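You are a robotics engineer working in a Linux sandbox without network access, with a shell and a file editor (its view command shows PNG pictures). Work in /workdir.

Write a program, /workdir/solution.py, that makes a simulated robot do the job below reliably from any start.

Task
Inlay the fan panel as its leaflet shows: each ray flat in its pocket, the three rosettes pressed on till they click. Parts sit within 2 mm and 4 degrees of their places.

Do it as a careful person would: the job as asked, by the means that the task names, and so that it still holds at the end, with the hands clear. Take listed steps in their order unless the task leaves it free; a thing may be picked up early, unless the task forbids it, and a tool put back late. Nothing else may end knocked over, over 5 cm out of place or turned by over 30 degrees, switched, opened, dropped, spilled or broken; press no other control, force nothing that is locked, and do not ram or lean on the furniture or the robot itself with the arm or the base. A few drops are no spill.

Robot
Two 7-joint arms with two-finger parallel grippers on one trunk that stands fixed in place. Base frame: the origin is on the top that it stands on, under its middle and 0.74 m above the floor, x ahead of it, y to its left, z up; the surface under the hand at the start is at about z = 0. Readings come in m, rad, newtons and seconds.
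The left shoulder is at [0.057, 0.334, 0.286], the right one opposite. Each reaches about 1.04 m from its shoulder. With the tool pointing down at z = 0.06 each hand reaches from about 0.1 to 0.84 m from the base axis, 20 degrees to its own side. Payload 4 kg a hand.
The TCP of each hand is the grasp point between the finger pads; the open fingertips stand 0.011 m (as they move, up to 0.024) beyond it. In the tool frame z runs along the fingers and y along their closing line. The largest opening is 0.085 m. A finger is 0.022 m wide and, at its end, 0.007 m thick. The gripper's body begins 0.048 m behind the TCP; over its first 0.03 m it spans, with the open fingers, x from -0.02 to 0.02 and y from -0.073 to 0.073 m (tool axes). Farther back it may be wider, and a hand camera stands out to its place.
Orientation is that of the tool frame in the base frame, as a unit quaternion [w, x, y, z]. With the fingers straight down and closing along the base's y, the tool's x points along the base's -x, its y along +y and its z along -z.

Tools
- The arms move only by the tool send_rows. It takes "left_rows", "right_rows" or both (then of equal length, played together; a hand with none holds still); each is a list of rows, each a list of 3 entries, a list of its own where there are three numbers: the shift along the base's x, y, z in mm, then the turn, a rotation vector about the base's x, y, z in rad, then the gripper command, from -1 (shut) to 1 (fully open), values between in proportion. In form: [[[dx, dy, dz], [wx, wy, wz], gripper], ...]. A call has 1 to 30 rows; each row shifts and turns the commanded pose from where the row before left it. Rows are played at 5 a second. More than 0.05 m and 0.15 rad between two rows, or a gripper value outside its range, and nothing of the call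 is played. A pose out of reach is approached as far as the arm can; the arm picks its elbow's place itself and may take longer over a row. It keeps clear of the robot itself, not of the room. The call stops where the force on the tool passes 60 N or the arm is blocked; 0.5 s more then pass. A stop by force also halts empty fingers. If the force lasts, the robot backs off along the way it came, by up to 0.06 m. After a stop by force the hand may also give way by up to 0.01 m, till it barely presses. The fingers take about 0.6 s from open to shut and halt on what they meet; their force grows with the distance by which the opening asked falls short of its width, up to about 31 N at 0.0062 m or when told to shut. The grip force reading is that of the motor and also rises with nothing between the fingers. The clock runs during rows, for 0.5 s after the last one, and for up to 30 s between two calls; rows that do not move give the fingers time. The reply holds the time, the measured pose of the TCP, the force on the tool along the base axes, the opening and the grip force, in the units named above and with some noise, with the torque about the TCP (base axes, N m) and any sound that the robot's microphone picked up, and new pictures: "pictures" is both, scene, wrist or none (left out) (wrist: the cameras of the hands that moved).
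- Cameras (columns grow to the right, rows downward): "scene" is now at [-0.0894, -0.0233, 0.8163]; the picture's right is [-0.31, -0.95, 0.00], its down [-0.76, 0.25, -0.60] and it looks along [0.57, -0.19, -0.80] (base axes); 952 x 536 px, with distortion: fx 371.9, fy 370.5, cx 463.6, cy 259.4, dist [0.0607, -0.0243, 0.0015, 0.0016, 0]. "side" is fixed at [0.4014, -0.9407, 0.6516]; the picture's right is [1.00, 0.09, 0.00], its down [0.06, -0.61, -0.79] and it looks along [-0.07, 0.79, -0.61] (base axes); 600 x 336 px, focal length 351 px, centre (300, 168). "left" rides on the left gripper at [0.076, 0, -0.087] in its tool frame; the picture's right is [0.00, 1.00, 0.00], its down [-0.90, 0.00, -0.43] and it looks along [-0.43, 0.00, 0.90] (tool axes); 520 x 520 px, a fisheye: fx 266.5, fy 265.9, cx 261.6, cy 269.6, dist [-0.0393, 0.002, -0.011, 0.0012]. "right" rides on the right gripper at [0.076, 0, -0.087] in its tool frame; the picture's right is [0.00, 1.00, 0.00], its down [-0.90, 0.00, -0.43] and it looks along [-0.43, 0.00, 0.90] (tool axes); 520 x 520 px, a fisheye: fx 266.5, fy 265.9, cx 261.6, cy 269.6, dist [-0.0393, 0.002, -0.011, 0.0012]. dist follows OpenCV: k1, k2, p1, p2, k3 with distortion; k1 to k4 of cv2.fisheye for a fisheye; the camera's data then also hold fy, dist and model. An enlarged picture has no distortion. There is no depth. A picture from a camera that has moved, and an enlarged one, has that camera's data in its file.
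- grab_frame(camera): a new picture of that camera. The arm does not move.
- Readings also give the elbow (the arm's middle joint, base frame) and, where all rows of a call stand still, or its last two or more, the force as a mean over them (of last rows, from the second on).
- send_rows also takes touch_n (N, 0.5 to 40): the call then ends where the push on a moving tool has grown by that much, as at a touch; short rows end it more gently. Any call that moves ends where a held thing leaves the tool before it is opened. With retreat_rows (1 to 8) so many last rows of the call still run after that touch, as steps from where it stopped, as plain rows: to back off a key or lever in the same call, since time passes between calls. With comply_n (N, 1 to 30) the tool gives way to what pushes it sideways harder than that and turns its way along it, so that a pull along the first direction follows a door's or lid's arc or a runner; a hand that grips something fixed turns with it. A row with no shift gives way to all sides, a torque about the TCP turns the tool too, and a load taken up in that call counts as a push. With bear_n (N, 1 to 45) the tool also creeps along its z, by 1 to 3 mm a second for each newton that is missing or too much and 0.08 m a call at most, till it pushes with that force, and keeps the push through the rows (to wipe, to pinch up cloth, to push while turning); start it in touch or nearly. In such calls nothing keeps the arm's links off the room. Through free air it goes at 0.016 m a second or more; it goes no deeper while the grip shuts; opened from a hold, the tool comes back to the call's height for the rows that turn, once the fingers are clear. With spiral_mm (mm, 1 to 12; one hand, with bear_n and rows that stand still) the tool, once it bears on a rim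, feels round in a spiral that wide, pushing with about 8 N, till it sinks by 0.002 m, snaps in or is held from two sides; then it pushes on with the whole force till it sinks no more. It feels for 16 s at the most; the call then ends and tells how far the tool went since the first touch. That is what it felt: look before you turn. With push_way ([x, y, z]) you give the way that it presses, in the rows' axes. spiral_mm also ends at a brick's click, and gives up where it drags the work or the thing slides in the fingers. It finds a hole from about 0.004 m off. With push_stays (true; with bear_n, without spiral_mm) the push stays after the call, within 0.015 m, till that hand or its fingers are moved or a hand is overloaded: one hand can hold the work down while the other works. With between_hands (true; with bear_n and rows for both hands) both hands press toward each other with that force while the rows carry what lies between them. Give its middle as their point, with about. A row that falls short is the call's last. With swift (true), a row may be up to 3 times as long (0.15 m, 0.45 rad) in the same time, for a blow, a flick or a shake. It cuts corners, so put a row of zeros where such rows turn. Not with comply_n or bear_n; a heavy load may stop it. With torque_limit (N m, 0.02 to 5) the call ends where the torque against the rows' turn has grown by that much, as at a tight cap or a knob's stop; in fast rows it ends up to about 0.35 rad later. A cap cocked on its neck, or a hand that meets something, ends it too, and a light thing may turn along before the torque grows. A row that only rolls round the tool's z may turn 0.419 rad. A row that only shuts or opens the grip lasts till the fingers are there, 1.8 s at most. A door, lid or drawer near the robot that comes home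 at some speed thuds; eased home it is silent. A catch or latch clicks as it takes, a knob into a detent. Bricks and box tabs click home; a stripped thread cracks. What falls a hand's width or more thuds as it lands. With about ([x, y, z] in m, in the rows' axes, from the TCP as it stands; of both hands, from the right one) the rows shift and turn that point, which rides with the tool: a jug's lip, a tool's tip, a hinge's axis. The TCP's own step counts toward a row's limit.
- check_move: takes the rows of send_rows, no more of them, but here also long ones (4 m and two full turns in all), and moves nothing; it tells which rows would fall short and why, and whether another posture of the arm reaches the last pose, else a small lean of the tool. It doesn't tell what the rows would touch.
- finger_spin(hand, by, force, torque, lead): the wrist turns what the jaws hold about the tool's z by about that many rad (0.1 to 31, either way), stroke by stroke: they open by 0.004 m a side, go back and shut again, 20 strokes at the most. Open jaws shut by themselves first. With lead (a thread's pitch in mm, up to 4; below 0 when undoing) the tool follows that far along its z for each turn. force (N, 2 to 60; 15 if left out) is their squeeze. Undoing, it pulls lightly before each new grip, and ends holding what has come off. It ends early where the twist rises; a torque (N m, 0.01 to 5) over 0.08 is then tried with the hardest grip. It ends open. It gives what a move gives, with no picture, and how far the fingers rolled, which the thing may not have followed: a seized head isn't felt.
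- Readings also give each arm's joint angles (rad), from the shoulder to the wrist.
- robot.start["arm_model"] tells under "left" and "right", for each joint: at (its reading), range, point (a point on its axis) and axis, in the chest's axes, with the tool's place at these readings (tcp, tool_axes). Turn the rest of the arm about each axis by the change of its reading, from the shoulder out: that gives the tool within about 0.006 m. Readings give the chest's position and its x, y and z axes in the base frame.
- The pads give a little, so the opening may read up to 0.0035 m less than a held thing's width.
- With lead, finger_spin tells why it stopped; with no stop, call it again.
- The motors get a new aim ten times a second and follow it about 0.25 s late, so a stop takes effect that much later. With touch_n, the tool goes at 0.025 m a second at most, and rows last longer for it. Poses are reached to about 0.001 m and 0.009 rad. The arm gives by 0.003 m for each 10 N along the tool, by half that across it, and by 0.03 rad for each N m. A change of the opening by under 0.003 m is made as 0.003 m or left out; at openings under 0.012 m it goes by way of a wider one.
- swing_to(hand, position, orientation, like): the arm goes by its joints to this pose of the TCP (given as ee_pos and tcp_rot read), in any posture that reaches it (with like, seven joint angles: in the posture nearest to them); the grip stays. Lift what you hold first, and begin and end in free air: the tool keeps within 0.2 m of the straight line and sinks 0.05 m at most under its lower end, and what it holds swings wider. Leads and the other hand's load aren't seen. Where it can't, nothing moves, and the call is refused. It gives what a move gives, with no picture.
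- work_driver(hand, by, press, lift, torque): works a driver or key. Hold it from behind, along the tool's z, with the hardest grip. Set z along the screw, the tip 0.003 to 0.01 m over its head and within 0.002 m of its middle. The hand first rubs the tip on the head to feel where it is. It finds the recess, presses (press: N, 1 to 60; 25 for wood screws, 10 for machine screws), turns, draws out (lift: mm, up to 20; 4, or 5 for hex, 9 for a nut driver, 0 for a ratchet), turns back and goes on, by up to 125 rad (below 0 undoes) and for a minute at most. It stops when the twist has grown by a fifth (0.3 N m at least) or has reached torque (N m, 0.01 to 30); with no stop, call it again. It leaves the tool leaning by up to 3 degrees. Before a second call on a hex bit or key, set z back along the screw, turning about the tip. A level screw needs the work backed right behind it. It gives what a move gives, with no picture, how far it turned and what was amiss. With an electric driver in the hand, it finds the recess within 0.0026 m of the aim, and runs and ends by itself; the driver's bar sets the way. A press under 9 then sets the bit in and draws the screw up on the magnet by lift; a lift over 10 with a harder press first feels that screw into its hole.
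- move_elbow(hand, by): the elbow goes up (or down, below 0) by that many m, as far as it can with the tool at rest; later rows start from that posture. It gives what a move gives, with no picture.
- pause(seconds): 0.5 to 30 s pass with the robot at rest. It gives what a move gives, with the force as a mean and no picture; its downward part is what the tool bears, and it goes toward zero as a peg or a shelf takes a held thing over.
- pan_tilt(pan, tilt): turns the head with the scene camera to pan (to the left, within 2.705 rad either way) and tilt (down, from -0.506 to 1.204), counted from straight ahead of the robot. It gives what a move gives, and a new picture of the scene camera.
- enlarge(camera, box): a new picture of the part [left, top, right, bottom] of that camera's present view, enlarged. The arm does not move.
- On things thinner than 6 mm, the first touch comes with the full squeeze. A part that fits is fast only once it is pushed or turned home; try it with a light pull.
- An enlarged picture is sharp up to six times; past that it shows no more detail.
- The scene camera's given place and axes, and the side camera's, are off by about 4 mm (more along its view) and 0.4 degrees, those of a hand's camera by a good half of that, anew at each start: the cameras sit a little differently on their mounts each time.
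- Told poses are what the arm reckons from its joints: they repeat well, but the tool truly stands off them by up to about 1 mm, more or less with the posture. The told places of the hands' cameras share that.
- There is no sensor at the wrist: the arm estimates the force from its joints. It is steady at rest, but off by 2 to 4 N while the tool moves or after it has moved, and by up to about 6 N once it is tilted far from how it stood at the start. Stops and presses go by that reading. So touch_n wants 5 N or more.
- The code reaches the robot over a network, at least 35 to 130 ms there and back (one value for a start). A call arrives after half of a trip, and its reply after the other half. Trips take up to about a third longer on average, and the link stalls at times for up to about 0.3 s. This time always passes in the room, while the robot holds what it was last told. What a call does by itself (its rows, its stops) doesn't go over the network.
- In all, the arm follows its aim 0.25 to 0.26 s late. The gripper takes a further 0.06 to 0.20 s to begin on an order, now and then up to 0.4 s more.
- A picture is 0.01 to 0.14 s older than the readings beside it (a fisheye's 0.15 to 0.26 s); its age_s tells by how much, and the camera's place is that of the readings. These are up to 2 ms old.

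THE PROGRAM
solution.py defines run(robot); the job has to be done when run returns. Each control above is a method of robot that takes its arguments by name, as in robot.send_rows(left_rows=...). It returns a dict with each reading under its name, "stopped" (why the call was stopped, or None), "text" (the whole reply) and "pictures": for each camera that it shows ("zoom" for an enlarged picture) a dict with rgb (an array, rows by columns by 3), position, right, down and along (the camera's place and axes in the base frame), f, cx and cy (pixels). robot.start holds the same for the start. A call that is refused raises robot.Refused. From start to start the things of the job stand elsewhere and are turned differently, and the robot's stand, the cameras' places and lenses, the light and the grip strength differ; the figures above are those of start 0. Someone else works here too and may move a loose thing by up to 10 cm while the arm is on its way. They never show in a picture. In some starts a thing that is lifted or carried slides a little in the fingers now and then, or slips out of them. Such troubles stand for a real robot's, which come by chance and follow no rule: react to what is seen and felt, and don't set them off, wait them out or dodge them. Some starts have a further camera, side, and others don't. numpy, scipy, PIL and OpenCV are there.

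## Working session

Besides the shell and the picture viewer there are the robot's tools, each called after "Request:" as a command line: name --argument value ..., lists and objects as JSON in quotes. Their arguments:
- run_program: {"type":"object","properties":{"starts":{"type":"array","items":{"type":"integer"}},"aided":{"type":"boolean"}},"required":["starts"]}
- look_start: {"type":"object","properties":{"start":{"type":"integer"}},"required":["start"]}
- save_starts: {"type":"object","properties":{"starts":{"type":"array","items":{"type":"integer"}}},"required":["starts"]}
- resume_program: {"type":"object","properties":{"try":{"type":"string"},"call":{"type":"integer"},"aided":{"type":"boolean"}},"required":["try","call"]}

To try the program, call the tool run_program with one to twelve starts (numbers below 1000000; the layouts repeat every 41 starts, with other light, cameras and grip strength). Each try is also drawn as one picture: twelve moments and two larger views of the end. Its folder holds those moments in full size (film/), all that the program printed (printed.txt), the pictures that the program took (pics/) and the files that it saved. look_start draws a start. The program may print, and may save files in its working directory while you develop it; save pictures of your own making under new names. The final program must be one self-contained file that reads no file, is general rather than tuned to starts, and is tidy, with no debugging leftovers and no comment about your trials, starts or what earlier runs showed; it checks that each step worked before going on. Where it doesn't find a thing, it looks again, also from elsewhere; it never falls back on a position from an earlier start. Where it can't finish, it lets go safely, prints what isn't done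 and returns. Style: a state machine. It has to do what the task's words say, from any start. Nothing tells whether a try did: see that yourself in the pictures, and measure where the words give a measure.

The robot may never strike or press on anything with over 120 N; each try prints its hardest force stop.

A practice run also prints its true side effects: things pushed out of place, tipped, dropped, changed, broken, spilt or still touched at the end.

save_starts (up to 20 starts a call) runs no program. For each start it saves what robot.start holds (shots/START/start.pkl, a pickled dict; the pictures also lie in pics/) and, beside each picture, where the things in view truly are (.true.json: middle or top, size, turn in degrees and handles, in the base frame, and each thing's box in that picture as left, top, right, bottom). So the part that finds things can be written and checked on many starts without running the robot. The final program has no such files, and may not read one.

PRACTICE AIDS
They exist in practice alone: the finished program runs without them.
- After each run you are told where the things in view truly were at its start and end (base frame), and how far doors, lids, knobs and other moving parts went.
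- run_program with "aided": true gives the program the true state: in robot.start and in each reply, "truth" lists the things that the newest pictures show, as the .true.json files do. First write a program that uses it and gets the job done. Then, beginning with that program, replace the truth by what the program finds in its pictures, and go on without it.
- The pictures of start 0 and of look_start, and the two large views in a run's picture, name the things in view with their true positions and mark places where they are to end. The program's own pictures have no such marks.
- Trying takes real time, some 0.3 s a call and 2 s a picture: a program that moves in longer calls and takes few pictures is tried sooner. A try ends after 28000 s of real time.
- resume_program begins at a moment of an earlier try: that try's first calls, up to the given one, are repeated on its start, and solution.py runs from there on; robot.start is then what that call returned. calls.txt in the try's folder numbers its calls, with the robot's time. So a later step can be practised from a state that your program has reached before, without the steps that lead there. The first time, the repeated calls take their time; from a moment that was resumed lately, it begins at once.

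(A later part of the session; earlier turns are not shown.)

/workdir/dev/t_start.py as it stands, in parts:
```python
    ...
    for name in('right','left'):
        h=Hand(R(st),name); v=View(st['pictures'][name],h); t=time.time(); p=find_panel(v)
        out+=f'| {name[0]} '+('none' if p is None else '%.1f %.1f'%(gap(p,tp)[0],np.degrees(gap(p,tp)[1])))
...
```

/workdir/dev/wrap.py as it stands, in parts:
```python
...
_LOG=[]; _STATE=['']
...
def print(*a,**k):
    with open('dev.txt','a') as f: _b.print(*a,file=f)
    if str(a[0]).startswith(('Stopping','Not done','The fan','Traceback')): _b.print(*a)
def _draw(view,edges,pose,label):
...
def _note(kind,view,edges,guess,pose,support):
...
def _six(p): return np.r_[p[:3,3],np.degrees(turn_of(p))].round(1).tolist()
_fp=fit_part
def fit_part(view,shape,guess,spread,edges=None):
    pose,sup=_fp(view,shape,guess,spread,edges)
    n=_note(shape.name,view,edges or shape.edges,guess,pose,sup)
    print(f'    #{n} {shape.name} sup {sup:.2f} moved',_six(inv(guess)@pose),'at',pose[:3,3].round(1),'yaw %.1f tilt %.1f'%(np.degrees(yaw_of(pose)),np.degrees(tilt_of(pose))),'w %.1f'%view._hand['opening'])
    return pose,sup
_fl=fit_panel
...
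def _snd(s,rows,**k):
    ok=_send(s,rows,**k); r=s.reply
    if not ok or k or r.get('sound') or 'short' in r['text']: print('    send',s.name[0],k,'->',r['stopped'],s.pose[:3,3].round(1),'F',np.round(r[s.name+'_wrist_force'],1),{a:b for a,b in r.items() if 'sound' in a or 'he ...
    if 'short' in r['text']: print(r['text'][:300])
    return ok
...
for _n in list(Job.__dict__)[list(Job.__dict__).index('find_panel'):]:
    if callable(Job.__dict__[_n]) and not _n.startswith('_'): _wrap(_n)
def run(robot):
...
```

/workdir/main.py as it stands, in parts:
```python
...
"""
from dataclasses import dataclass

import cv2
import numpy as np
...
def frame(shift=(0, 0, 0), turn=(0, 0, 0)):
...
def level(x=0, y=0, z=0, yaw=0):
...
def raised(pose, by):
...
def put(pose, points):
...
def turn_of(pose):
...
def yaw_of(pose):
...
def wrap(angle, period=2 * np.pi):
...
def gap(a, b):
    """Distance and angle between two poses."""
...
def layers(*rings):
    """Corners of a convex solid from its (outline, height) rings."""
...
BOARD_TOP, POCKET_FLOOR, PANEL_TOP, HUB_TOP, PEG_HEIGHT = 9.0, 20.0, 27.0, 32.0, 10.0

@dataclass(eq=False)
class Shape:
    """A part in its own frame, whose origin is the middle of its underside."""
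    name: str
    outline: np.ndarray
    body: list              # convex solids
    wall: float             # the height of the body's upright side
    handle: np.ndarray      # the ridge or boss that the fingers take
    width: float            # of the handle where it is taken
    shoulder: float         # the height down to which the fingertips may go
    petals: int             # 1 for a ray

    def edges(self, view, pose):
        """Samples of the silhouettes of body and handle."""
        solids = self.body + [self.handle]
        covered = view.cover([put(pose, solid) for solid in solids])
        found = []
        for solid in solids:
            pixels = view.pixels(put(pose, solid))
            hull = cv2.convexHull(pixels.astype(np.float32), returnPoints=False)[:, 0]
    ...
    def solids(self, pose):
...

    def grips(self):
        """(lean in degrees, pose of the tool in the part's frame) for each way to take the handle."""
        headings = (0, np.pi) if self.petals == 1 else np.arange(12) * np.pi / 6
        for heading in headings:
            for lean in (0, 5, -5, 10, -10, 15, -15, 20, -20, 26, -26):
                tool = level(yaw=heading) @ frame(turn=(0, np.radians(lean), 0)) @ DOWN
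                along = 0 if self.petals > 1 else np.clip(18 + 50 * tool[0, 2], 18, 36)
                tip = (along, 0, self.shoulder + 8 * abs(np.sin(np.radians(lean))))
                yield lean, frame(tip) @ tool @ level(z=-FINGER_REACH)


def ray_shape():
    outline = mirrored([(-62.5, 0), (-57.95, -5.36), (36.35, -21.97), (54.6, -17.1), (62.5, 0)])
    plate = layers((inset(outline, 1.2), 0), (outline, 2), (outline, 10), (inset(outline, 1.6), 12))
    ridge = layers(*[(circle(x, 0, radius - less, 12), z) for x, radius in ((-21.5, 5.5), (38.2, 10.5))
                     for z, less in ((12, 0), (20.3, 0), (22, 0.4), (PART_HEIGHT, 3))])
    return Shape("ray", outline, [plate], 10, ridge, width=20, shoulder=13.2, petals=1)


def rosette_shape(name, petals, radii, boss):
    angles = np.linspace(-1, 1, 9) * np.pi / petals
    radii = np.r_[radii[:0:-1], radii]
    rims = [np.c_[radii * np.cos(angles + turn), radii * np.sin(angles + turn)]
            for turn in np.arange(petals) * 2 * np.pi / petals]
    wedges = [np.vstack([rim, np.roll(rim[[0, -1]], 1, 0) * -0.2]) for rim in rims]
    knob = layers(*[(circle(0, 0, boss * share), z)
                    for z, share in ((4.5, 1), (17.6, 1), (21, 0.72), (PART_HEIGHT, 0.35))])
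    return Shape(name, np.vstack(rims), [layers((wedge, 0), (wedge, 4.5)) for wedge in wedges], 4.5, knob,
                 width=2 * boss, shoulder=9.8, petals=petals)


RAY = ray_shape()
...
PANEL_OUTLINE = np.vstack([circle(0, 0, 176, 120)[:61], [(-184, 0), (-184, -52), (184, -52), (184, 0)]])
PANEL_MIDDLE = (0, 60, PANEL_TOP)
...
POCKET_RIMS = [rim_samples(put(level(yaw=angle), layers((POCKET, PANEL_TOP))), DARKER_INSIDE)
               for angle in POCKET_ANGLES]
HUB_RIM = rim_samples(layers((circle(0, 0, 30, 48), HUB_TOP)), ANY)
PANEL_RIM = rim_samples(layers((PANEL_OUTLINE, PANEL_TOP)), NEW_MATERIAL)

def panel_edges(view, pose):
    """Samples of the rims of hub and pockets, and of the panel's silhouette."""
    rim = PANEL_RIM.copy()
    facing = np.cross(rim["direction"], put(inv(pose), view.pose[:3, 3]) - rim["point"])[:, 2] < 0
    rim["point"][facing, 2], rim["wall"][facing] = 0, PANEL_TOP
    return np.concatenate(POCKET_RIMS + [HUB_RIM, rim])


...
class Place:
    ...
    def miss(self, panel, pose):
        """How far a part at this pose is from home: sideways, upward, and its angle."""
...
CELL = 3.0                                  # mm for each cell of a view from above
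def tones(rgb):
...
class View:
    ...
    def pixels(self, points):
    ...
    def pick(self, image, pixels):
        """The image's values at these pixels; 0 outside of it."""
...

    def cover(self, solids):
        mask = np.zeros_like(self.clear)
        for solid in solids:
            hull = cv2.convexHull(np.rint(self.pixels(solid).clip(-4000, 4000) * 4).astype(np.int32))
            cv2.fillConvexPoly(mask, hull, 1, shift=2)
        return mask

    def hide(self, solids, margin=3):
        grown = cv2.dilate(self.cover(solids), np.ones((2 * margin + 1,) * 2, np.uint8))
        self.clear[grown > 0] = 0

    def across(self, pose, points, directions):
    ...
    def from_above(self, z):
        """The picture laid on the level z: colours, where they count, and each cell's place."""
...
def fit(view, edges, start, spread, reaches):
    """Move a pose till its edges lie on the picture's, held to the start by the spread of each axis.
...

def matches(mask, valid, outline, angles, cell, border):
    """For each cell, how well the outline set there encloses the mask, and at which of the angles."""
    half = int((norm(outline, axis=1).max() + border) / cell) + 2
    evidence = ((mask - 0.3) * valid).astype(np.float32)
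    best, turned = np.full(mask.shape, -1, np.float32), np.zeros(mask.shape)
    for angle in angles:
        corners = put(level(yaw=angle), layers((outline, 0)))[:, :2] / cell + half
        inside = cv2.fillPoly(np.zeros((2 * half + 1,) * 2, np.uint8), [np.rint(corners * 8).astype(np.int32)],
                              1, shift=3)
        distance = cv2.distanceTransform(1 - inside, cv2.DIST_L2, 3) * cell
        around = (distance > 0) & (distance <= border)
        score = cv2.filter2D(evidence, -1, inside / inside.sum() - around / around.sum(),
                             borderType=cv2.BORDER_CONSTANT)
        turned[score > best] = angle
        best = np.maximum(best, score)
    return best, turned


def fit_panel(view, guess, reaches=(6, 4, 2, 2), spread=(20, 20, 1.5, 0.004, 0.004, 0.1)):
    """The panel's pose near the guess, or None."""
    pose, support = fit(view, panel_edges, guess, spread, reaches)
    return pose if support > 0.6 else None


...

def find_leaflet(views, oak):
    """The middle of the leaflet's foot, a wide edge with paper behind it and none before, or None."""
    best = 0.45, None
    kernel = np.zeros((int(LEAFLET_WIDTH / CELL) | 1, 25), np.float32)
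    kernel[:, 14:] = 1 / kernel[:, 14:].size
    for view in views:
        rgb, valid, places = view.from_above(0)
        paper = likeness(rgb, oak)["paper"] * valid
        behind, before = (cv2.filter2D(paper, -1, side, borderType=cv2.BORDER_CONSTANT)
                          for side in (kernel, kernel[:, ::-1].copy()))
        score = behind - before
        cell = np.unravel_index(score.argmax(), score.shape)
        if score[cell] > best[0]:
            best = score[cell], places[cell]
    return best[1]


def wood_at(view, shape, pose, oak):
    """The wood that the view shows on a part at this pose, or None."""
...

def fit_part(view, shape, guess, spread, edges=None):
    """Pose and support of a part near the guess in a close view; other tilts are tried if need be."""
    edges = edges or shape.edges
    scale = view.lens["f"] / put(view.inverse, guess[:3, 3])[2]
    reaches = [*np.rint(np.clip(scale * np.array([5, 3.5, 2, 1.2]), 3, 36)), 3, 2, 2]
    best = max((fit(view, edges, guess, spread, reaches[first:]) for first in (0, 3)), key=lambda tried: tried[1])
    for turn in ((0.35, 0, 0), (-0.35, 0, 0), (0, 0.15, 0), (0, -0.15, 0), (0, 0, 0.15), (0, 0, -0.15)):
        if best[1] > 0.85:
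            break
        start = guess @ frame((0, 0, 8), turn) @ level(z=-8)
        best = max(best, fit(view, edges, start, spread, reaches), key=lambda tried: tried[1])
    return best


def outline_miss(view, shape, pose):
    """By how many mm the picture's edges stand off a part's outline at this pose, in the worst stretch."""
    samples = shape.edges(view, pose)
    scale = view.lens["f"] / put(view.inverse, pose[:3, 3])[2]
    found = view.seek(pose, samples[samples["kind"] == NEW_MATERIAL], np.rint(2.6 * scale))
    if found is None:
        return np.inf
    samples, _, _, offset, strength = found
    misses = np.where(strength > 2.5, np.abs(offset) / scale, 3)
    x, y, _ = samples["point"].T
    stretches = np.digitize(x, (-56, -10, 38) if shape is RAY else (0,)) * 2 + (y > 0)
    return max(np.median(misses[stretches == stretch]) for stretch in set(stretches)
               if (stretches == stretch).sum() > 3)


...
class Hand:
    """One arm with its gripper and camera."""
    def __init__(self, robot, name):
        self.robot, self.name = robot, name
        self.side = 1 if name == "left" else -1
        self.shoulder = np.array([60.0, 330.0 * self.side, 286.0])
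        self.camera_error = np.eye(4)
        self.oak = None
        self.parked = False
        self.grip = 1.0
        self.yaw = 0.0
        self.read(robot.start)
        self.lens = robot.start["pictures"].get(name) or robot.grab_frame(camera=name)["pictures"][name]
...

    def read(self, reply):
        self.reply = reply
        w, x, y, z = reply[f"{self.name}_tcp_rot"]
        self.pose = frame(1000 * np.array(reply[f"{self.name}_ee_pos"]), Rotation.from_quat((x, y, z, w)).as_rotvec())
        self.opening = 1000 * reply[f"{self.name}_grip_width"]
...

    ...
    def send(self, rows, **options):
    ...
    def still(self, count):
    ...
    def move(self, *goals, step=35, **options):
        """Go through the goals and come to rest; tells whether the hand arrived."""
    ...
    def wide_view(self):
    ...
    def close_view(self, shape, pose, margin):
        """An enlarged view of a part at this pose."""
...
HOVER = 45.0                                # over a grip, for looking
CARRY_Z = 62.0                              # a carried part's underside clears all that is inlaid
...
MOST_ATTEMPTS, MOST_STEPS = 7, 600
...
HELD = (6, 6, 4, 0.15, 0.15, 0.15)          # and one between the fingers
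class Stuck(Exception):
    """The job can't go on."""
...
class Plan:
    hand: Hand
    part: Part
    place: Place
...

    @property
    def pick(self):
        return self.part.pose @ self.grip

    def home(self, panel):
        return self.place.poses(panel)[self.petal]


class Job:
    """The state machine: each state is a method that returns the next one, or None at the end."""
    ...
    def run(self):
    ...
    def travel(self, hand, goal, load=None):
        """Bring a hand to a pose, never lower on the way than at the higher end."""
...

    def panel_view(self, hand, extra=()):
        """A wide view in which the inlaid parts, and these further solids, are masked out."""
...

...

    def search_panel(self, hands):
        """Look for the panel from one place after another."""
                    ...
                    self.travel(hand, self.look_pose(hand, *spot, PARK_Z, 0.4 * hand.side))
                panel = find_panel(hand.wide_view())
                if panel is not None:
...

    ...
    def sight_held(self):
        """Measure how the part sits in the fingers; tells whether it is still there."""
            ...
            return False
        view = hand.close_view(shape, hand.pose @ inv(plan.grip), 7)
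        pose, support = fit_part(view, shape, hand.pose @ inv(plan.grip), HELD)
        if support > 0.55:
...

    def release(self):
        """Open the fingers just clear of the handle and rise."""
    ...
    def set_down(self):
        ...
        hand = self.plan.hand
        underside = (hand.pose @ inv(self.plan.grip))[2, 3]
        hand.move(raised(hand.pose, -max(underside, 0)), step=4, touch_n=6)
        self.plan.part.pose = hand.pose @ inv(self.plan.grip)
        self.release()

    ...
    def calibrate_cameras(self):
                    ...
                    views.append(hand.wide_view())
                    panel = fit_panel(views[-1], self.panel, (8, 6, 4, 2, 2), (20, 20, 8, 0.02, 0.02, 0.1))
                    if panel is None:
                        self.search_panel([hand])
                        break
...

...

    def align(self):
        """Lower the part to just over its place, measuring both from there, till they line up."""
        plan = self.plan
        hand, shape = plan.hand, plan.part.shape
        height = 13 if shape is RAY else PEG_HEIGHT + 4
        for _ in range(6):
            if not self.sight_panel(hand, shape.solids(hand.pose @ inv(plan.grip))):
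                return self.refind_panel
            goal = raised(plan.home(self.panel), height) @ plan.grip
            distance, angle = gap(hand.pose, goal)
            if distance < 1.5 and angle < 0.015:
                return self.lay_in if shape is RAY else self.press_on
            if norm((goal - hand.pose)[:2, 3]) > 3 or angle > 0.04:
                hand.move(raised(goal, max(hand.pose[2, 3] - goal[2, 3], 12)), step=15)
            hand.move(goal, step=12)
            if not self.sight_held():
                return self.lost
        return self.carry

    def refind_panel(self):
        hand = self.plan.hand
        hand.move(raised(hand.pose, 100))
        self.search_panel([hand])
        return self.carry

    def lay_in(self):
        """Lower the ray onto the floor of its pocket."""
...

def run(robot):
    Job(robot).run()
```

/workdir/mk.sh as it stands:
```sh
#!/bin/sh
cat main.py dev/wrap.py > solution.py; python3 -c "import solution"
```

View /workdir/v.png

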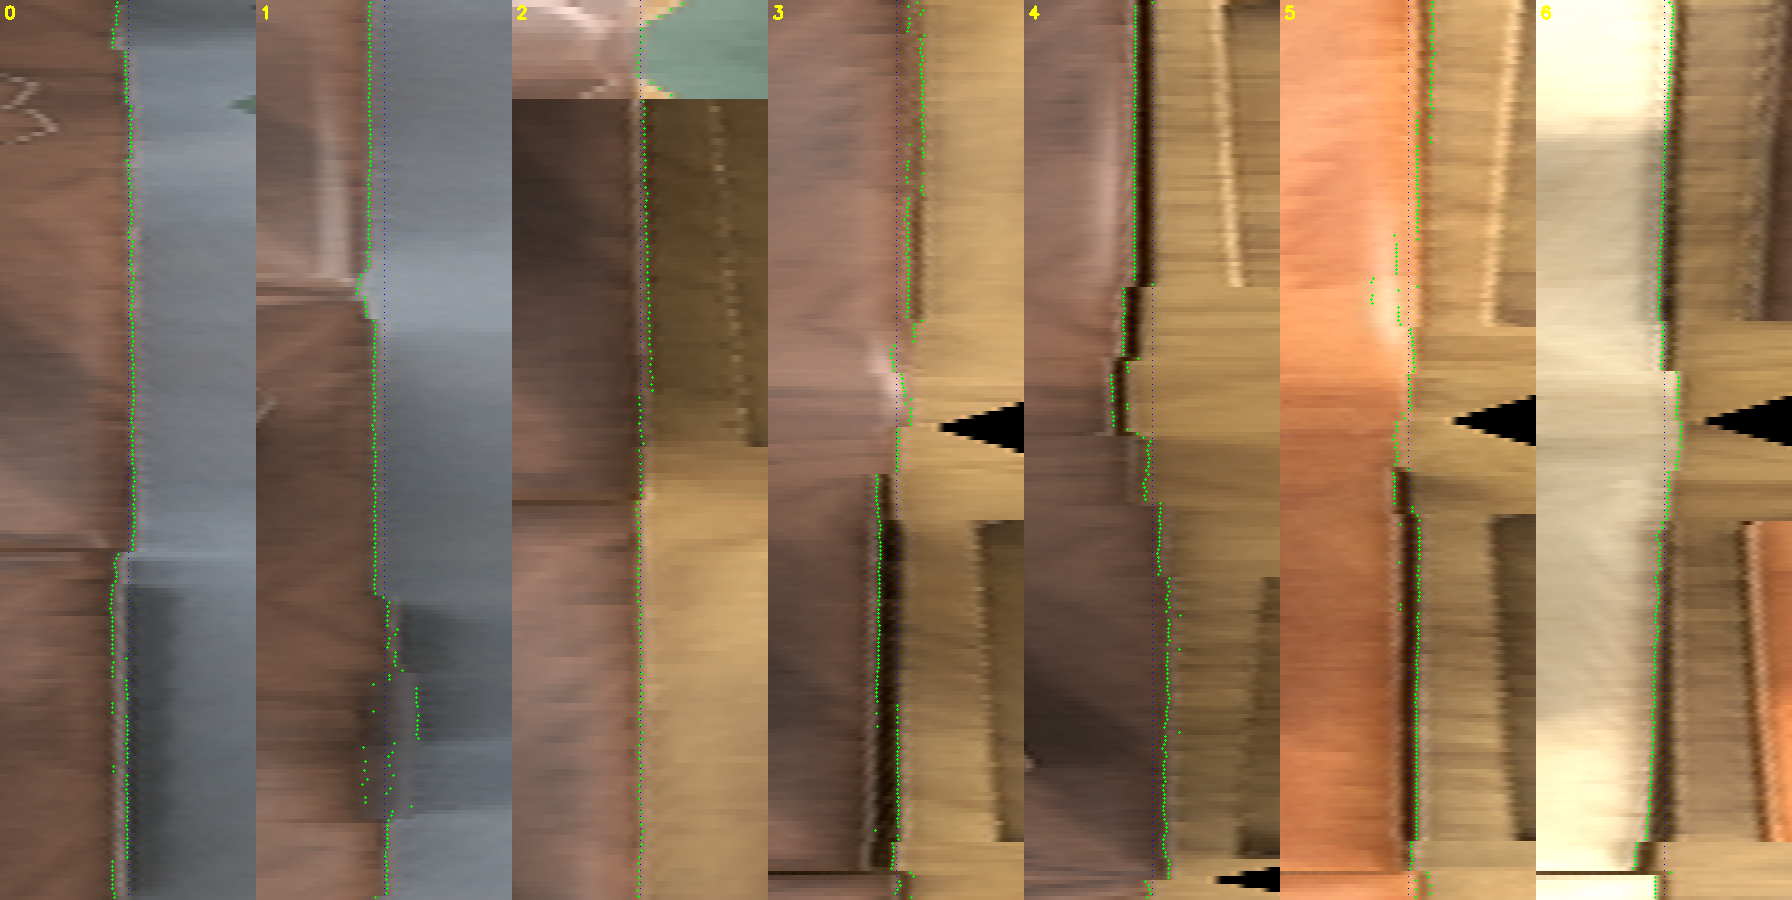

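```bash
cd /workdir; python3 - <<'E'
s=open('main.py').read()

# panel edges know of what is inlaid
a=s.index('def panel_edges('); b=s.index('@dataclass(eq=False)\nclass Place')
s=s[:a]+'''def panel_edges(view, pose, inlaid=()):
    """Samples of the rims of hub and pockets and of the panel's silhouette, where no inlaid part hides them."""
    rim = PANEL_RIM.copy()
    facing = np.cross(rim["direction"], put(inv(pose), view.pose[:3, 3]) - rim["point"])[:, 2] < 0
    rim["point"][facing, 2], rim["wall"][facing] = 0, PANEL_TOP
    samples = np.concatenate(POCKET_RIMS + [HUB_RIM, rim])
    hidden = view.cover([solid for place in inlaid for solid in place.shape.solids(pose @ place.pose)], margin=2)
    return samples[view.pick(hidden, view.pixels(put(pose, samples["point"]))) == 0]


'''+s[b:]
s=s.replace('''    def cover(self, solids):
        mask''','''    def cover(self, solids, margin=0):
        """A mask of the convex solids, grown by so many pixels."""
        mask''')
s=s.replace('''            cv2.fillConvexPoly(mask, hull, 1, shift=2)
        return mask

    def hide(self, solids, margin=3):
        grown = cv2.dilate(self.cover(solids), np.ones((2 * margin + 1,) * 2, np.uint8))
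        self.clear[grown > 0] = 0
''','''            cv2.fillConvexPoly(mask, hull, 1, shift=2)
        return cv2.dilate(mask, np.ones((2 * margin + 1,) * 2, np.uint8))

    def hide(self, solids):
        self.clear[self.cover(solids, margin=3) > 0] = 0
''')
a=s.index('def fit_panel('); b=s.index('def find_leaflet(')
s=s[:a]+'''def fit_panel(view, guess, inlaid=(), spread=(10, 10, 0.1, 0.001, 0.001, 0.1), reaches=(6, 4, 2, 2)):
    """The panel's pose near the guess, and its support."""
    return fit(view, partial(panel_edges, inlaid=inlaid), guess, spread, reaches)


def find_panel(view, inlaid):
    """The panel's pose wherever it lies in the view, or None."""
    rgb, valid, places = (image[::2, ::2] for image in view.from_above(PANEL_TOP))
    warmth = tones(rgb)[..., 1:].sum(-1)
    wooden = np.clip((warmth - np.percentile(warmth[valid > 0], 15) - 0.2) / 0.15, 0, 1)
    score, turned = matches(wooden, valid, PANEL_OUTLINE - PANEL_MIDDLE[:2], np.radians(np.arange(0, 360, 4)),
                            2 * CELL, 16)
    cell = np.unravel_index(score.argmax(), score.shape)
    guess = level(*places[cell], turned[cell]) @ frame(np.negative(PANEL_MIDDLE))
    spread = (20, 20, 5, 0.01, 0.01, 0.1)
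    near, _ = fit_panel(view, guess, inlaid, spread, (10, 8, 6, 4))
    pose, support = best_of(fit_panel(view, near @ level(yaw=np.radians(20 * pockets)), inlaid, spread)
                            for pockets in range(-4, 5))
    return pose if support > 0.75 else None


'''+s[b:]
s=s.replace('''def matches(''','''def best_of(fits):
    return max(fits, key=lambda fitted: fitted[1])


def matches(''')
s=s.replace("from dataclasses import dataclass\n","from dataclasses import dataclass\nfrom functools import partial\n")
a=s.index('def fit_part('); b=s.index('def outline_miss(')
s=s[:a]+'''def fit_part(view, shape, guess, spread):
    """Pose and support of a part near the guess in a close view; other tilts are tried if need be."""
    scale = view.lens["f"] / put(view.inverse, guess[:3, 3])[2]
    reaches = [*np.rint(np.clip(scale * np.array([5, 3.5, 2, 1.2]), 3, 36)), 3, 2, 2]
    best = best_of(fit(view, shape.edges, guess, spread, reaches[first:]) for first in (3, 0))
    for turn in ((0.35, 0, 0), (-0.35, 0, 0), (0, 0.15, 0), (0, -0.15, 0), (0, 0, 0.15), (0, 0, -0.15)):
        if best[1] > 0.85:
            break
        start = guess @ frame((0, 0, 8), turn) @ level(z=-8)
        best = best_of([best, fit(view, shape.edges, start, spread, reaches)])
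    return best


'''+s[b:]

s=s.replace('''        self.reply = reply
''','''        self.reply = reply
        self.clicked |= "snap" in str(reply.get("heard")) or "click" in str(reply.get("heard"))
''').replace("        self.parked = False\n        self.grip = 1.0","        self.parked = False\n        self.clicked = False\n        self.grip = 1.0")

a=s.index('    def panel_view('); b=s.index('    def search_panel(')
s=s[:a]+'''    def inlaid(self):
        return [place for place in self.places if place.filled]

    def sight_panel(self, hand, in_the_way):
        """The panel's pose as the hand sees it past these solids, or None if it has gone from its place."""
        view = hand.wide_view()
        view.hide(in_the_way)
        panel, support = fit_panel(view, level(*self.panel[:2, 3], 0, yaw_of(self.panel)), self.inlaid())
        return panel if support > 0.7 else None

'''+s[b:]
s=s.replace("panel = find_panel(hand.wide_view())","panel = find_panel(hand.wide_view(), self.inlaid())")
s=s.replace('''                    panel = fit_panel(views[-1], self.panel, (8, 6, 4, 2, 2), (20, 20, 8, 0.02, 0.02, 0.1))
                    if panel is None:
''','''                    panel, support = fit_panel(views[-1], self.panel, (), (20, 20, 8, 0.02, 0.02, 0.1), (8, 6, 4, 2, 2))
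                    if support < 0.75:
''')

a=s.index('    def align(self):'); b=s.index('    def refind_panel(')
s=s[:a]+'''    def align(self):
        """Measure the panel from over the place, bring the part just over it, and see that nothing shifted."""
        plan = self.plan
        hand, shape = plan.hand, plan.part.shape
        panel = self.sight_panel(hand, shape.solids(plan.held))
        if panel is None:
            return self.refind_panel
        self.panel = panel
        home = plan.home(panel)
        if shape.apart(plan.held, home) > 6:
            return self.retry
        goal = raised(home, shape.entry + 4)
        hand.move(raised(goal, 8) @ plan.grip, goal @ plan.grip, step=12)
        grip = plan.grip
        if not self.sight_held():
            return self.lost
        panel = self.sight_panel(hand, shape.solids(plan.held))
        shifted = shape.apart(plan.held, hand.pose @ inv(grip)) > 1.2 or gap(grip, plan.grip)[1] > 0.06
        if shifted or panel is None or shape.apart(plan.home(panel), home) > 4:
            return self.retry
        return self.lay_in if shape is RAY else self.press_on

'''+s[b:]
a=s.index('    def lay_in(self):'); b=s.index('def run(robot):')
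s=s[:a]+'''    def lower(self, force):
        """Lower the held part to its home till it meets this force; gives the height that is left."""
        plan = self.plan
        hand, goal = plan.hand, plan.home(self.panel) @ plan.grip
        over = raised(goal, plan.part.shape.entry + 2)
        for _ in range(3):
            hand.move(over, step=4)
            if plan.part.shape.apart(plan.held, over @ inv(plan.grip)) < 0.5:
                break
        hand.move(raised(goal, -0.5), step=3, touch_n=force)
        return hand.pose[2, 3] - goal[2, 3]

    def lay_in(self):
        """Lower the ray onto the floor of its pocket."""
        if self.lower(12) > 3:
            return self.retry
        self.release()
        return self.check

    def press_on(self):
        """Set the rosette on its peg and press till it clicks."""
        hand = self.plan.hand
        hand.clicked = False
        if self.lower(10) > 5:
            return self.retry
        for force in (30, 44):
            if not hand.clicked:
                hand.send(hand.still(6), bear_n=force, push_way=[0, 0, -1])
        if not hand.clicked:
            return self.retry
        self.release()
        return self.check

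    def retry(self):
        """Rise and come to the place anew."""
        plan = self.plan
        plan.place.attempts += 1
        if plan.place.attempts > MOST_ATTEMPTS:
            raise Stuck(f"the {plan.place.name} won't go home")
        plan.hand.move(raised(plan.hand.pose, max(CARRY_Z - plan.held[2, 3], 0)), step=10)
        return self.carry

    def check(self):
        """See from straight above whether the part that was let go sits in its place."""
        plan = self.plan
        hand, part, place = plan.hand, plan.part, plan.place
        part.pose = plan.home(self.panel)
        aside = (part.pose - hand.pose @ hand.mount)[:3, 3] * (1, 1, 0)
        hand.move(frame(aside * max(1 - 30 / norm(aside), 0)) @ hand.pose)
        panel = self.sight_panel(hand, part.shape.solids(part.pose))
        if panel is None:
            self.search_panel([hand])
            self.travel(hand, raised(plan.home(self.panel) @ plan.grip, HOVER))
            return self.check
        self.panel, part.pose = panel, plan.home(panel)
        view = hand.close_view(part.shape, part.pose, 8)
        if part.shape is RAY:
            place.filled = (outline_miss(view, RAY, part.pose) < 1.45
                            and wood_at(view, RAY, part.pose, hand.oak) == part.wood)
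        else:
            place.filled = True
            sideways, upward, angle = place.miss(panel, fit_part(view, part.shape, part.pose, HELD)[0])
            if max(sideways, upward) > 2 or angle > np.radians(4):
                print(f"The {place.name} has clicked, but looks out of true.")
        if place.filled:
            self.loose.remove(part)
            self.searches = 0
        return self.choose


'''+s[b:]
s=s.replace('''    def home(self, panel):
        return self.place''','''    @property
    def held(self):
        """The part's pose while it is in the fingers."""
        return self.hand.pose @ inv(self.grip)

    def home(self, panel):
        return self.place''')
s=s.replace("hand.close_view(shape, hand.pose @ inv(plan.grip), 7)","hand.close_view(shape, plan.held, 7)").replace("fit_part(view, shape, hand.pose @ inv(plan.grip), HELD)","fit_part(view, shape, plan.held, HELD)")
s=s.replace("underside = (hand.pose @ inv(self.plan.grip))[2, 3]","underside = self.plan.held[2, 3]").replace("self.plan.part.pose = hand.pose @ inv(self.plan.grip)","self.plan.part.pose = self.plan.held")
s=s.replace('''    petals: int             # 1 for a ray
''','''    entry: float            # how far over its home it first meets the panel
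    petals: int             # 1 for a ray
''').replace("shoulder=13.2, petals=1","shoulder=13.2, entry=PANEL_TOP - POCKET_FLOOR, petals=1").replace("shoulder=9.8, petals=petals","shoulder=9.8, entry=PEG_HEIGHT, petals=petals")
s=s.replace('''    def grips(self):''','''    def apart(self, pose, other):
        """The most by which the outline at one pose stands beside that at another, seen from above."""
        rim = layers((self.outline, 0))
        return norm((put(pose, rim) - put(other, rim))[:, :2], axis=1).max()

    def grips(self):''')
open('main.py','w').write(s)

w=open('dev/wrap.py').read()
w=w.replace('''def fit_part(view,shape,guess,spread,edges=None):
    pose,sup=_fp(view,shape,guess,spread,edges)
    n=_note(shape.name,view,edges or shape.edges,guess,pose,sup)''','''def fit_part(view,shape,guess,spread):
    pose,sup=_fp(view,shape,guess,spread)
    n=_note(shape.name,view,shape.edges,guess,pose,sup)''')
a=w.index('def fit_panel('); b=w.index('_fps=')
w=w[:a]+'''_quiet=[False]
def fit_panel(view,guess,inlaid=(),*a,**k):
    pose,sup=_fl(view,guess,inlaid,*a,**k)
    if _quiet[0]: return pose,sup
    n=_note('panel',view,partial(panel_edges,inlaid=inlaid),guess,pose,sup); _LOG[-1]['inlaid']=[p.name for p in inlaid]
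    print(f'    #{n} panel sup {sup:.2f}',_six(pose))
    return pose,sup
_fnd=find_panel
def find_panel(view,inlaid):
    _quiet[0]=True; pose=_fnd(view,inlaid); _quiet[0]=False
    n=_note('findpanel',view,partial(panel_edges,inlaid=inlaid),None,pose,0); print(f'    #{n} find panel',None if pose is None else _six(pose))
    return pose
_mv=Hand.move
def _move(s,*goals,**k):
    ok=_mv(s,*goals,**k)
    if not ok or _STATE[0] in('lay_in','press_on'): print('      move',ok,(s.pose-goals[-1])[:3,3].round(1),np.degrees(turn_of(s.pose@inv(goals[-1]))).round(1), '' if ok else ('to',goals[-1][:3,3].round(),s.reply[s.name+'_joint angles']))
    return ok
Hand.move=_move
'''+w[b:]
w=w.replace("if callable(Job.__dict__[_n]) and not _n.startswith('_')","if callable(Job.__dict__[_n]) and not _n.startswith('_') and _n!='lower'")
w=w.replace("r.get('sound')","r.get('heard')").replace("'->',r['stopped'],","'->',r['stopped'] and r['stopped'][:110],")
w=w.replace("('Stopping','Not done','The fan','Traceback')","('Stopping','Not done','The ','Traceback')")
open('dev/wrap.py','w').write(w)
E
./mk.sh; sed -i 's/find_panel(v)/find_panel(v,())/' dev/t_start.py; time python3 dev/t_start.py 0 1 2 16 32 7 28 83 123 20 42
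```

```text
2 | r 5.4 0.6| l 6.2 1.0 MISS lime ray [0.415, 0.14, 0.021] 0 MISS lime ray [0.295, 0.14, 0.021] 0
28 | r 4.7 0.6 FALSE walnut ray [516. 232.   9.] 0.89| l 4.0 0.5
123 | r 4.9 0.4 MISS lime ray [0.245, -0.333, 0.021] 0| l none
20 | r 5.0 0.2 FALSE walnut ray [ 547. -269.    8.] 0.91| l none
42 | r 5.5 0.5 FALSE walnut ray [ 472. -513.    8.] 0.80| l 3.7 0.3
{'miss': 3, 'false': 3, 'n': 111} 2.5626938343048096
ray [0.74 0.74 0.76 0.78 0.86 0.92]
large rosette [0.96 0.96 0.96 0.96 0.96 0.96]
small rosette [0.81 0.82 0.82 0.84 0.91 0.95]
real	0m52.678s
user	0m54.213s
sys	0m0.911s
```

Request:
run_program --starts '[1,2,3,4]' --aided true

```text
start 1: the program ran to its end; ended at 140 s after 133 calls; force stops 0; side effects: none; picture: runs/011_start1/film.png
truly, at the start (base frame, m): fan panel middle [0.29, -0.149, 0.021], turned -84.0 degrees; walnut ray middle [0.305, 0.14, 0.021], turned -90.0 degrees; lime ray middle [0.195, -0.433, 0.021], turned 90.0 degrees; cherry ray middle [0.185, 0.14, 0.021], turned -90.0 degrees; lime ray middle [0.365, 0.14, 0.021], turned 90.0 degrees; walnut ray middle [0.48, -0.519, 0.015], turned 91.0 degrees; lime ray middle [0.394, -0.482, 0.021], turned 85.0 degrees; cherry ray middle [0.265, -0.433, 0.021], turned -90.0 degrees; lime ray middle [0.245, 0.14, 0.021], turned 90.0 degrees; walnut ray middle [0.425, 0.14, 0.021], turned -90.0 degrees; large rosette middle [0.27, -0.609, 0.02], turned -94.0 degrees; small rosette middle [0.223, 0.25, 0.02], turned 134.0 degrees; small rosette middle [0.295, 0.26, 0.02], turned -90.0 degrees; fan panel leaflet middle [0.574, -0.156, 0.133], turned -90.0 degrees; ray board middle [0.305, 0.185, 0.005], turned -90.0 degrees; rosette board middle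 [0.305, -0.485, 0.005], turned -90.0 degrees
truly, at the end (base frame, m): fan panel middle [0.29, -0.149, 0.021], turned -84.0 degrees; walnut ray middle [0.305, 0.14, 0.021], turned -90.0 degrees; lime ray middle [0.195, -0.433, 0.021], turned 90.0 degrees; cherry ray middle [0.185, 0.14, 0.021], turned -90.0 degrees; lime ray middle [0.365, 0.14, 0.021], turned 90.0 degrees; walnut ray middle [0.48, -0.519, 0.015], turned 91.0 degrees; lime ray middle [0.394, -0.482, 0.021], turned 85.0 degrees; cherry ray middle [0.265, -0.433, 0.021], turned -90.0 degrees; lime ray middle [0.245, 0.14, 0.021], turned 90.0 degrees; walnut ray middle [0.425, 0.14, 0.021], turned -90.0 degrees; large rosette middle [0.27, -0.609, 0.02], turned -94.0 degrees; small rosette middle [0.223, 0.25, 0.02], turned 134.0 degrees; small rosette middle [0.295, 0.26, 0.02], turned -90.0 degrees; orange t-shirt middle [0.241, 0.427, 0.043], its own corners (two of the hem, then the upper outer ends) [[0.25, 0.333, 0.004], [0.224, 0.437, 0.002], [0.369, 0.347, 0.011], [0.175, 0.362, 0.001]], the middle of its top edge [0.274, 0.537, 0.004], 12% lying open; rosette board middle [0.305, -0.485, 0.005], turned -90.0 degrees; duster middle [0.507, 0.392, 0.018], its own corners [[0.566, 0.449, 0.003], [0.609, 0.372, 0.007], [0.37, 0.34, 0.001], [0.538, 0.465, 0.009]], 31% lying open
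Stopping: the walnut ray in pocket 1 won't go home
Not done: walnut ray in pocket 1, lime ray in pocket 2, cherry ray in pocket 3, lime ray in pocket 4, walnut ray in pocket 5, lime ray in pocket 6, cherry ray in pocket 7, lime ray in pocket 8, walnut ray in pocket 9, large rosette, right small rosette, left small rosette

start 2: the program ran to its end; ended at 546 s after 452 calls; force stops 0; side effects: none; picture: runs/011_start2/film.png
truly, at the start (base frame, m): fan panel middle [0.318, -0.151, 0.021], turned -95.0 degrees; walnut ray middle [0.355, 0.14, 0.021], turned -90.0 degrees; lime ray middle [0.208, -0.43, 0.021], turned 12.0 degrees; cherry ray middle [0.235, 0.14, 0.021], turned -90.0 degrees; lime ray middle [0.415, 0.14, 0.021], turned 90.0 degrees; walnut ray middle [0.385, -0.433, 0.021], turned 90.0 degrees; lime ray middle [0.489, -0.461, 0.021], turned 116.0 degrees; cherry ray middle [0.315, -0.433, 0.021], turned -90.0 degrees; lime ray middle [0.295, 0.14, 0.021], turned 90.0 degrees; walnut ray middle [0.5, 0.185, 0.021], turned 96.0 degrees; large rosette middle [0.301, -0.614, 0.019], turned -145.0 degrees; small rosette middle [0.255, 0.26, 0.02], turned -90.0 degrees; small rosette middle [0.336, 0.245, 0.02], turned 163.0 degrees; fan panel leaflet middle [0.62, -0.15, 0.133], turned -90.0 degrees; ray board middle [0.355, 0.185, 0.005], turned -90.0 degrees; duster middle [0.557, 0.392, 0.018], its own corners [[0.616, 0.449, 0.003], [0.659, 0.372, 0.007], [0.42, 0.34, 0.001], [0.587, 0.465, 0.009]], 31% lying open
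truly, at the end (base frame, m): fan panel middle [0.318, -0.151, 0.021], turned -94.0 degrees; walnut ray middle [0.267, -0.245, 0.032], turned -84.0 degrees; lime ray middle [0.347, -0.187, 0.032], turned -24.0 degrees; cherry ray middle [0.338, -0.088, 0.032], turned 36.0 degrees; lime ray middle [0.313, -0.064, 0.032], turned 56.0 degrees; walnut ray middle [0.356, -0.153, 0.032], turned -4.0 degrees; lime ray middle [0.352, -0.119, 0.032], turned 16.0 degrees; cherry ray middle [0.328, -0.216, 0.032], turned -44.0 degrees; lime ray middle [0.3, -0.235, 0.032], turned -64.0 degrees; walnut ray middle [0.281, -0.05, 0.032], turned 76.0 degrees; large rosette middle [0.257, -0.146, 0.043], turned -154.0 degrees; small rosette middle [0.242, 0.014, 0.039], turned -93.0 degrees; small rosette middle [0.218, -0.301, 0.039], turned 177.0 degrees; orange t-shirt middle [0.291, 0.427, 0.043], its own corners (two of the hem, then the upper outer ends) [[0.3, 0.333, 0.004], [0.274, 0.437, 0.002], [0.419, 0.347, 0.011], [0.225, 0.362, 0.001]], the middle of its top edge [0.324, 0.537, 0.004], 12% lying open; rosette board middle [0.355, -0.485, 0.005], turned -90.0 degrees; duster middle [0.557, 0.392, 0.018], its own corners [[0.616, 0.449, 0.003], [0.659, 0.372, 0.007], [0.42, 0.34, 0.001], [0.587, 0.465, 0.009]], 31% lying open
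The fan panel is inlaid.

start 3: the program ran to its end; ended at 241 s after 267 calls; force stops 0; side effects: none; picture: runs/011_start3/film.png
truly, at the start (base frame, m): fan panel middle [0.259, 0.006, 0.021], turned -88.0 degrees; walnut ray middle [0.305, 0.29, 0.021], turned -90.0 degrees; lime ray middle [0.195, -0.283, 0.021], turned 90.0 degrees; cherry ray middle [0.185, 0.29, 0.021], turned -90.0 degrees; lime ray middle [0.381, 0.311, 0.021], turned 91.0 degrees; walnut ray middle [0.351, -0.423, 0.021], turned -139.0 degrees; lime ray middle [0.495, -0.311, 0.017], turned 178.0 degrees; cherry ray middle [0.265, -0.283, 0.021], turned -90.0 degrees; lime ray middle [0.245, 0.29, 0.021], turned 90.0 degrees; walnut ray middle [0.476, 0.35, 0.018], turned -119.0 degrees; large rosette middle [0.205, -0.438, 0.02], turned -20.0 degrees; small rosette middle [0.205, 0.41, 0.02], turned -90.0 degrees; small rosette middle [0.277, 0.418, 0.02], turned 35.0 degrees; fan panel leaflet middle [0.582, 0.03, 0.133], turned -90.0 degrees; duster middle [0.507, 0.542, 0.018], its own corners [[0.566, 0.599, 0.003], [0.609, 0.522, 0.007], [0.37, 0.49, 0.001], [0.538, 0.615, 0.009]], 31% lying open; ray board middle [0.305, 0.335, 0.005], turned -90.0 degrees
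truly, at the end (base frame, m): fan panel middle [0.259, 0.006, 0.021], turned -88.0 degrees; walnut ray middle [0.297, 0.007, 0.032], turned 2.0 degrees; lime ray middle [0.195, -0.283, 0.021], turned 90.0 degrees; cherry ray middle [0.185, 0.29, 0.021], turned -90.0 degrees; lime ray middle [0.381, 0.311, 0.021], turned 91.0 degrees; walnut ray middle [0.218, -0.094, 0.032], turned -78.0 degrees; lime ray middle [0.495, -0.311, 0.017], turned 178.0 degrees; cherry ray middle [0.265, -0.283, 0.021], turned -90.0 degrees; lime ray middle [0.245, 0.29, 0.021], turned 90.0 degrees; walnut ray middle [0.476, 0.35, 0.018], turned -119.0 degrees; large rosette middle [0.205, -0.438, 0.02], turned -20.0 degrees; small rosette middle [0.205, 0.41, 0.02], turned -90.0 degrees; small rosette middle [0.277, 0.418, 0.02], turned 35.0 degrees; orange t-shirt middle [0.241, 0.577, 0.043], its own corners (two of the hem, then the upper outer ends) [[0.25, 0.483, 0.004], [0.224, 0.587, 0.002], [0.369, 0.497, 0.011], [0.175, 0.512, 0.001]], the middle of its top edge [0.274, 0.687, 0.004], 12% lying open; duster middle [0.507, 0.542, 0.018], its own corners [[0.566, 0.599, 0.003], [0.609, 0.522, 0.007], [0.37, 0.49, 0.001], [0.538, 0.615, 0.009]], 31% lying open; rosette board middle [0.305, -0.335, 0.005], turned -90.0 degrees
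Stopping: no part for the walnut ray in pocket 9 is in sight and in reach
Not done: lime ray in pocket 2, cherry ray in pocket 3, lime ray in pocket 4, lime ray in pocket 6, cherry ray in pocket 7, lime ray in pocket 8, walnut ray in pocket 9, large rosette, right small rosette, left small rosette

start 4: the program ran to its end; ended at 128 s after 114 calls; force stops 0; side effects: none; picture: runs/011_start4/film.png
truly, at the start (base frame, m): fan panel middle [0.309, 0.06, 0.021], turned -88.0 degrees; walnut ray middle [0.305, 0.34, 0.021], turned -90.0 degrees; lime ray middle [0.195, -0.233, 0.021], turned 90.0 degrees; cherry ray middle [0.185, 0.34, 0.021], turned -90.0 degrees; lime ray middle [0.365, 0.34, 0.021], turned 90.0 degrees; walnut ray middle [0.335, -0.233, 0.021], turned 90.0 degrees; lime ray middle [0.447, -0.28, 0.021], turned -118.0 degrees; cherry ray middle [0.265, -0.233, 0.021], turned -90.0 degrees; lime ray middle [0.245, 0.34, 0.021], turned 90.0 degrees; walnut ray middle [0.425, 0.34, 0.021], turned -90.0 degrees; large rosette middle [0.319, -0.402, 0.02], turned -93.0 degrees; small rosette middle [0.182, 0.447, 0.02], turned -162.0 degrees; small rosette middle [0.295, 0.46, 0.02], turned -90.0 degrees; fan panel leaflet middle [0.57, 0.05, 0.133], turned -90.0 degrees; duster middle [0.507, 0.592, 0.018], its own corners [[0.566, 0.649, 0.003], [0.609, 0.572, 0.007], [0.37, 0.54, 0.001], [0.538, 0.665, 0.009]], 31% lying open; orange t-shirt middle [0.241, 0.627, 0.043], its own corners (two of the hem, then the upper outer ends) [[0.25, 0.533, 0.004], [0.224, 0.637, 0.002], [0.369, 0.547, 0.011], [0.175, 0.562, 0.001]], the middle of its top edge [0.274, 0.737, 0.004], 12% lying open
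truly, at the end (base frame, m): fan panel middle [0.309, 0.06, 0.021], turned -88.0 degrees; walnut ray middle [0.305, 0.34, 0.021], turned -90.0 degrees; lime ray middle [0.195, -0.233, 0.021], turned 90.0 degrees; cherry ray middle [0.185, 0.34, 0.021], turned -90.0 degrees; lime ray middle [0.365, 0.34, 0.021], turned 90.0 degrees; walnut ray middle [0.261, 0.157, 0.032], turned 82.0 degrees; lime ray middle [0.447, -0.28, 0.021], turned -118.0 degrees; cherry ray middle [0.265, -0.233, 0.021], turned -90.0 degrees; lime ray middle [0.245, 0.34, 0.021], turned 90.0 degrees; walnut ray middle [0.425, 0.34, 0.021], turned -90.0 degrees; large rosette middle [0.319, -0.402, 0.02], turned -93.0 degrees; small rosette middle [0.182, 0.447, 0.02], turned -162.0 degrees; small rosette middle [0.295, 0.46, 0.02], turned -90.0 degrees; orange t-shirt middle [0.241, 0.627, 0.043], its own corners (two of the hem, then the upper outer ends) [[0.25, 0.533, 0.004], [0.224, 0.637, 0.002], [0.369, 0.547, 0.011], [0.175, 0.562, 0.001]], the middle of its top edge [0.274, 0.737, 0.004], 12% lying open; duster middle [0.507, 0.592, 0.018], its own corners [[0.566, 0.649, 0.003], [0.609, 0.572, 0.007], [0.37, 0.54, 0.001], [0.538, 0.665, 0.009]], 31% lying open; ray board middle [0.305, 0.385, 0.005], turned -90.0 degrees
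Stopping: the walnut ray in pocket 9 won't go home
Not done: walnut ray in pocket 1, lime ray in pocket 2, cherry ray in pocket 3, lime ray in pocket 4, walnut ray in pocket 5, lime ray in pocket 6, cherry ray in pocket 7, lime ray in pocket 8, walnut ray in pocket 9, large rosette, right small rosette, left small rosette
```

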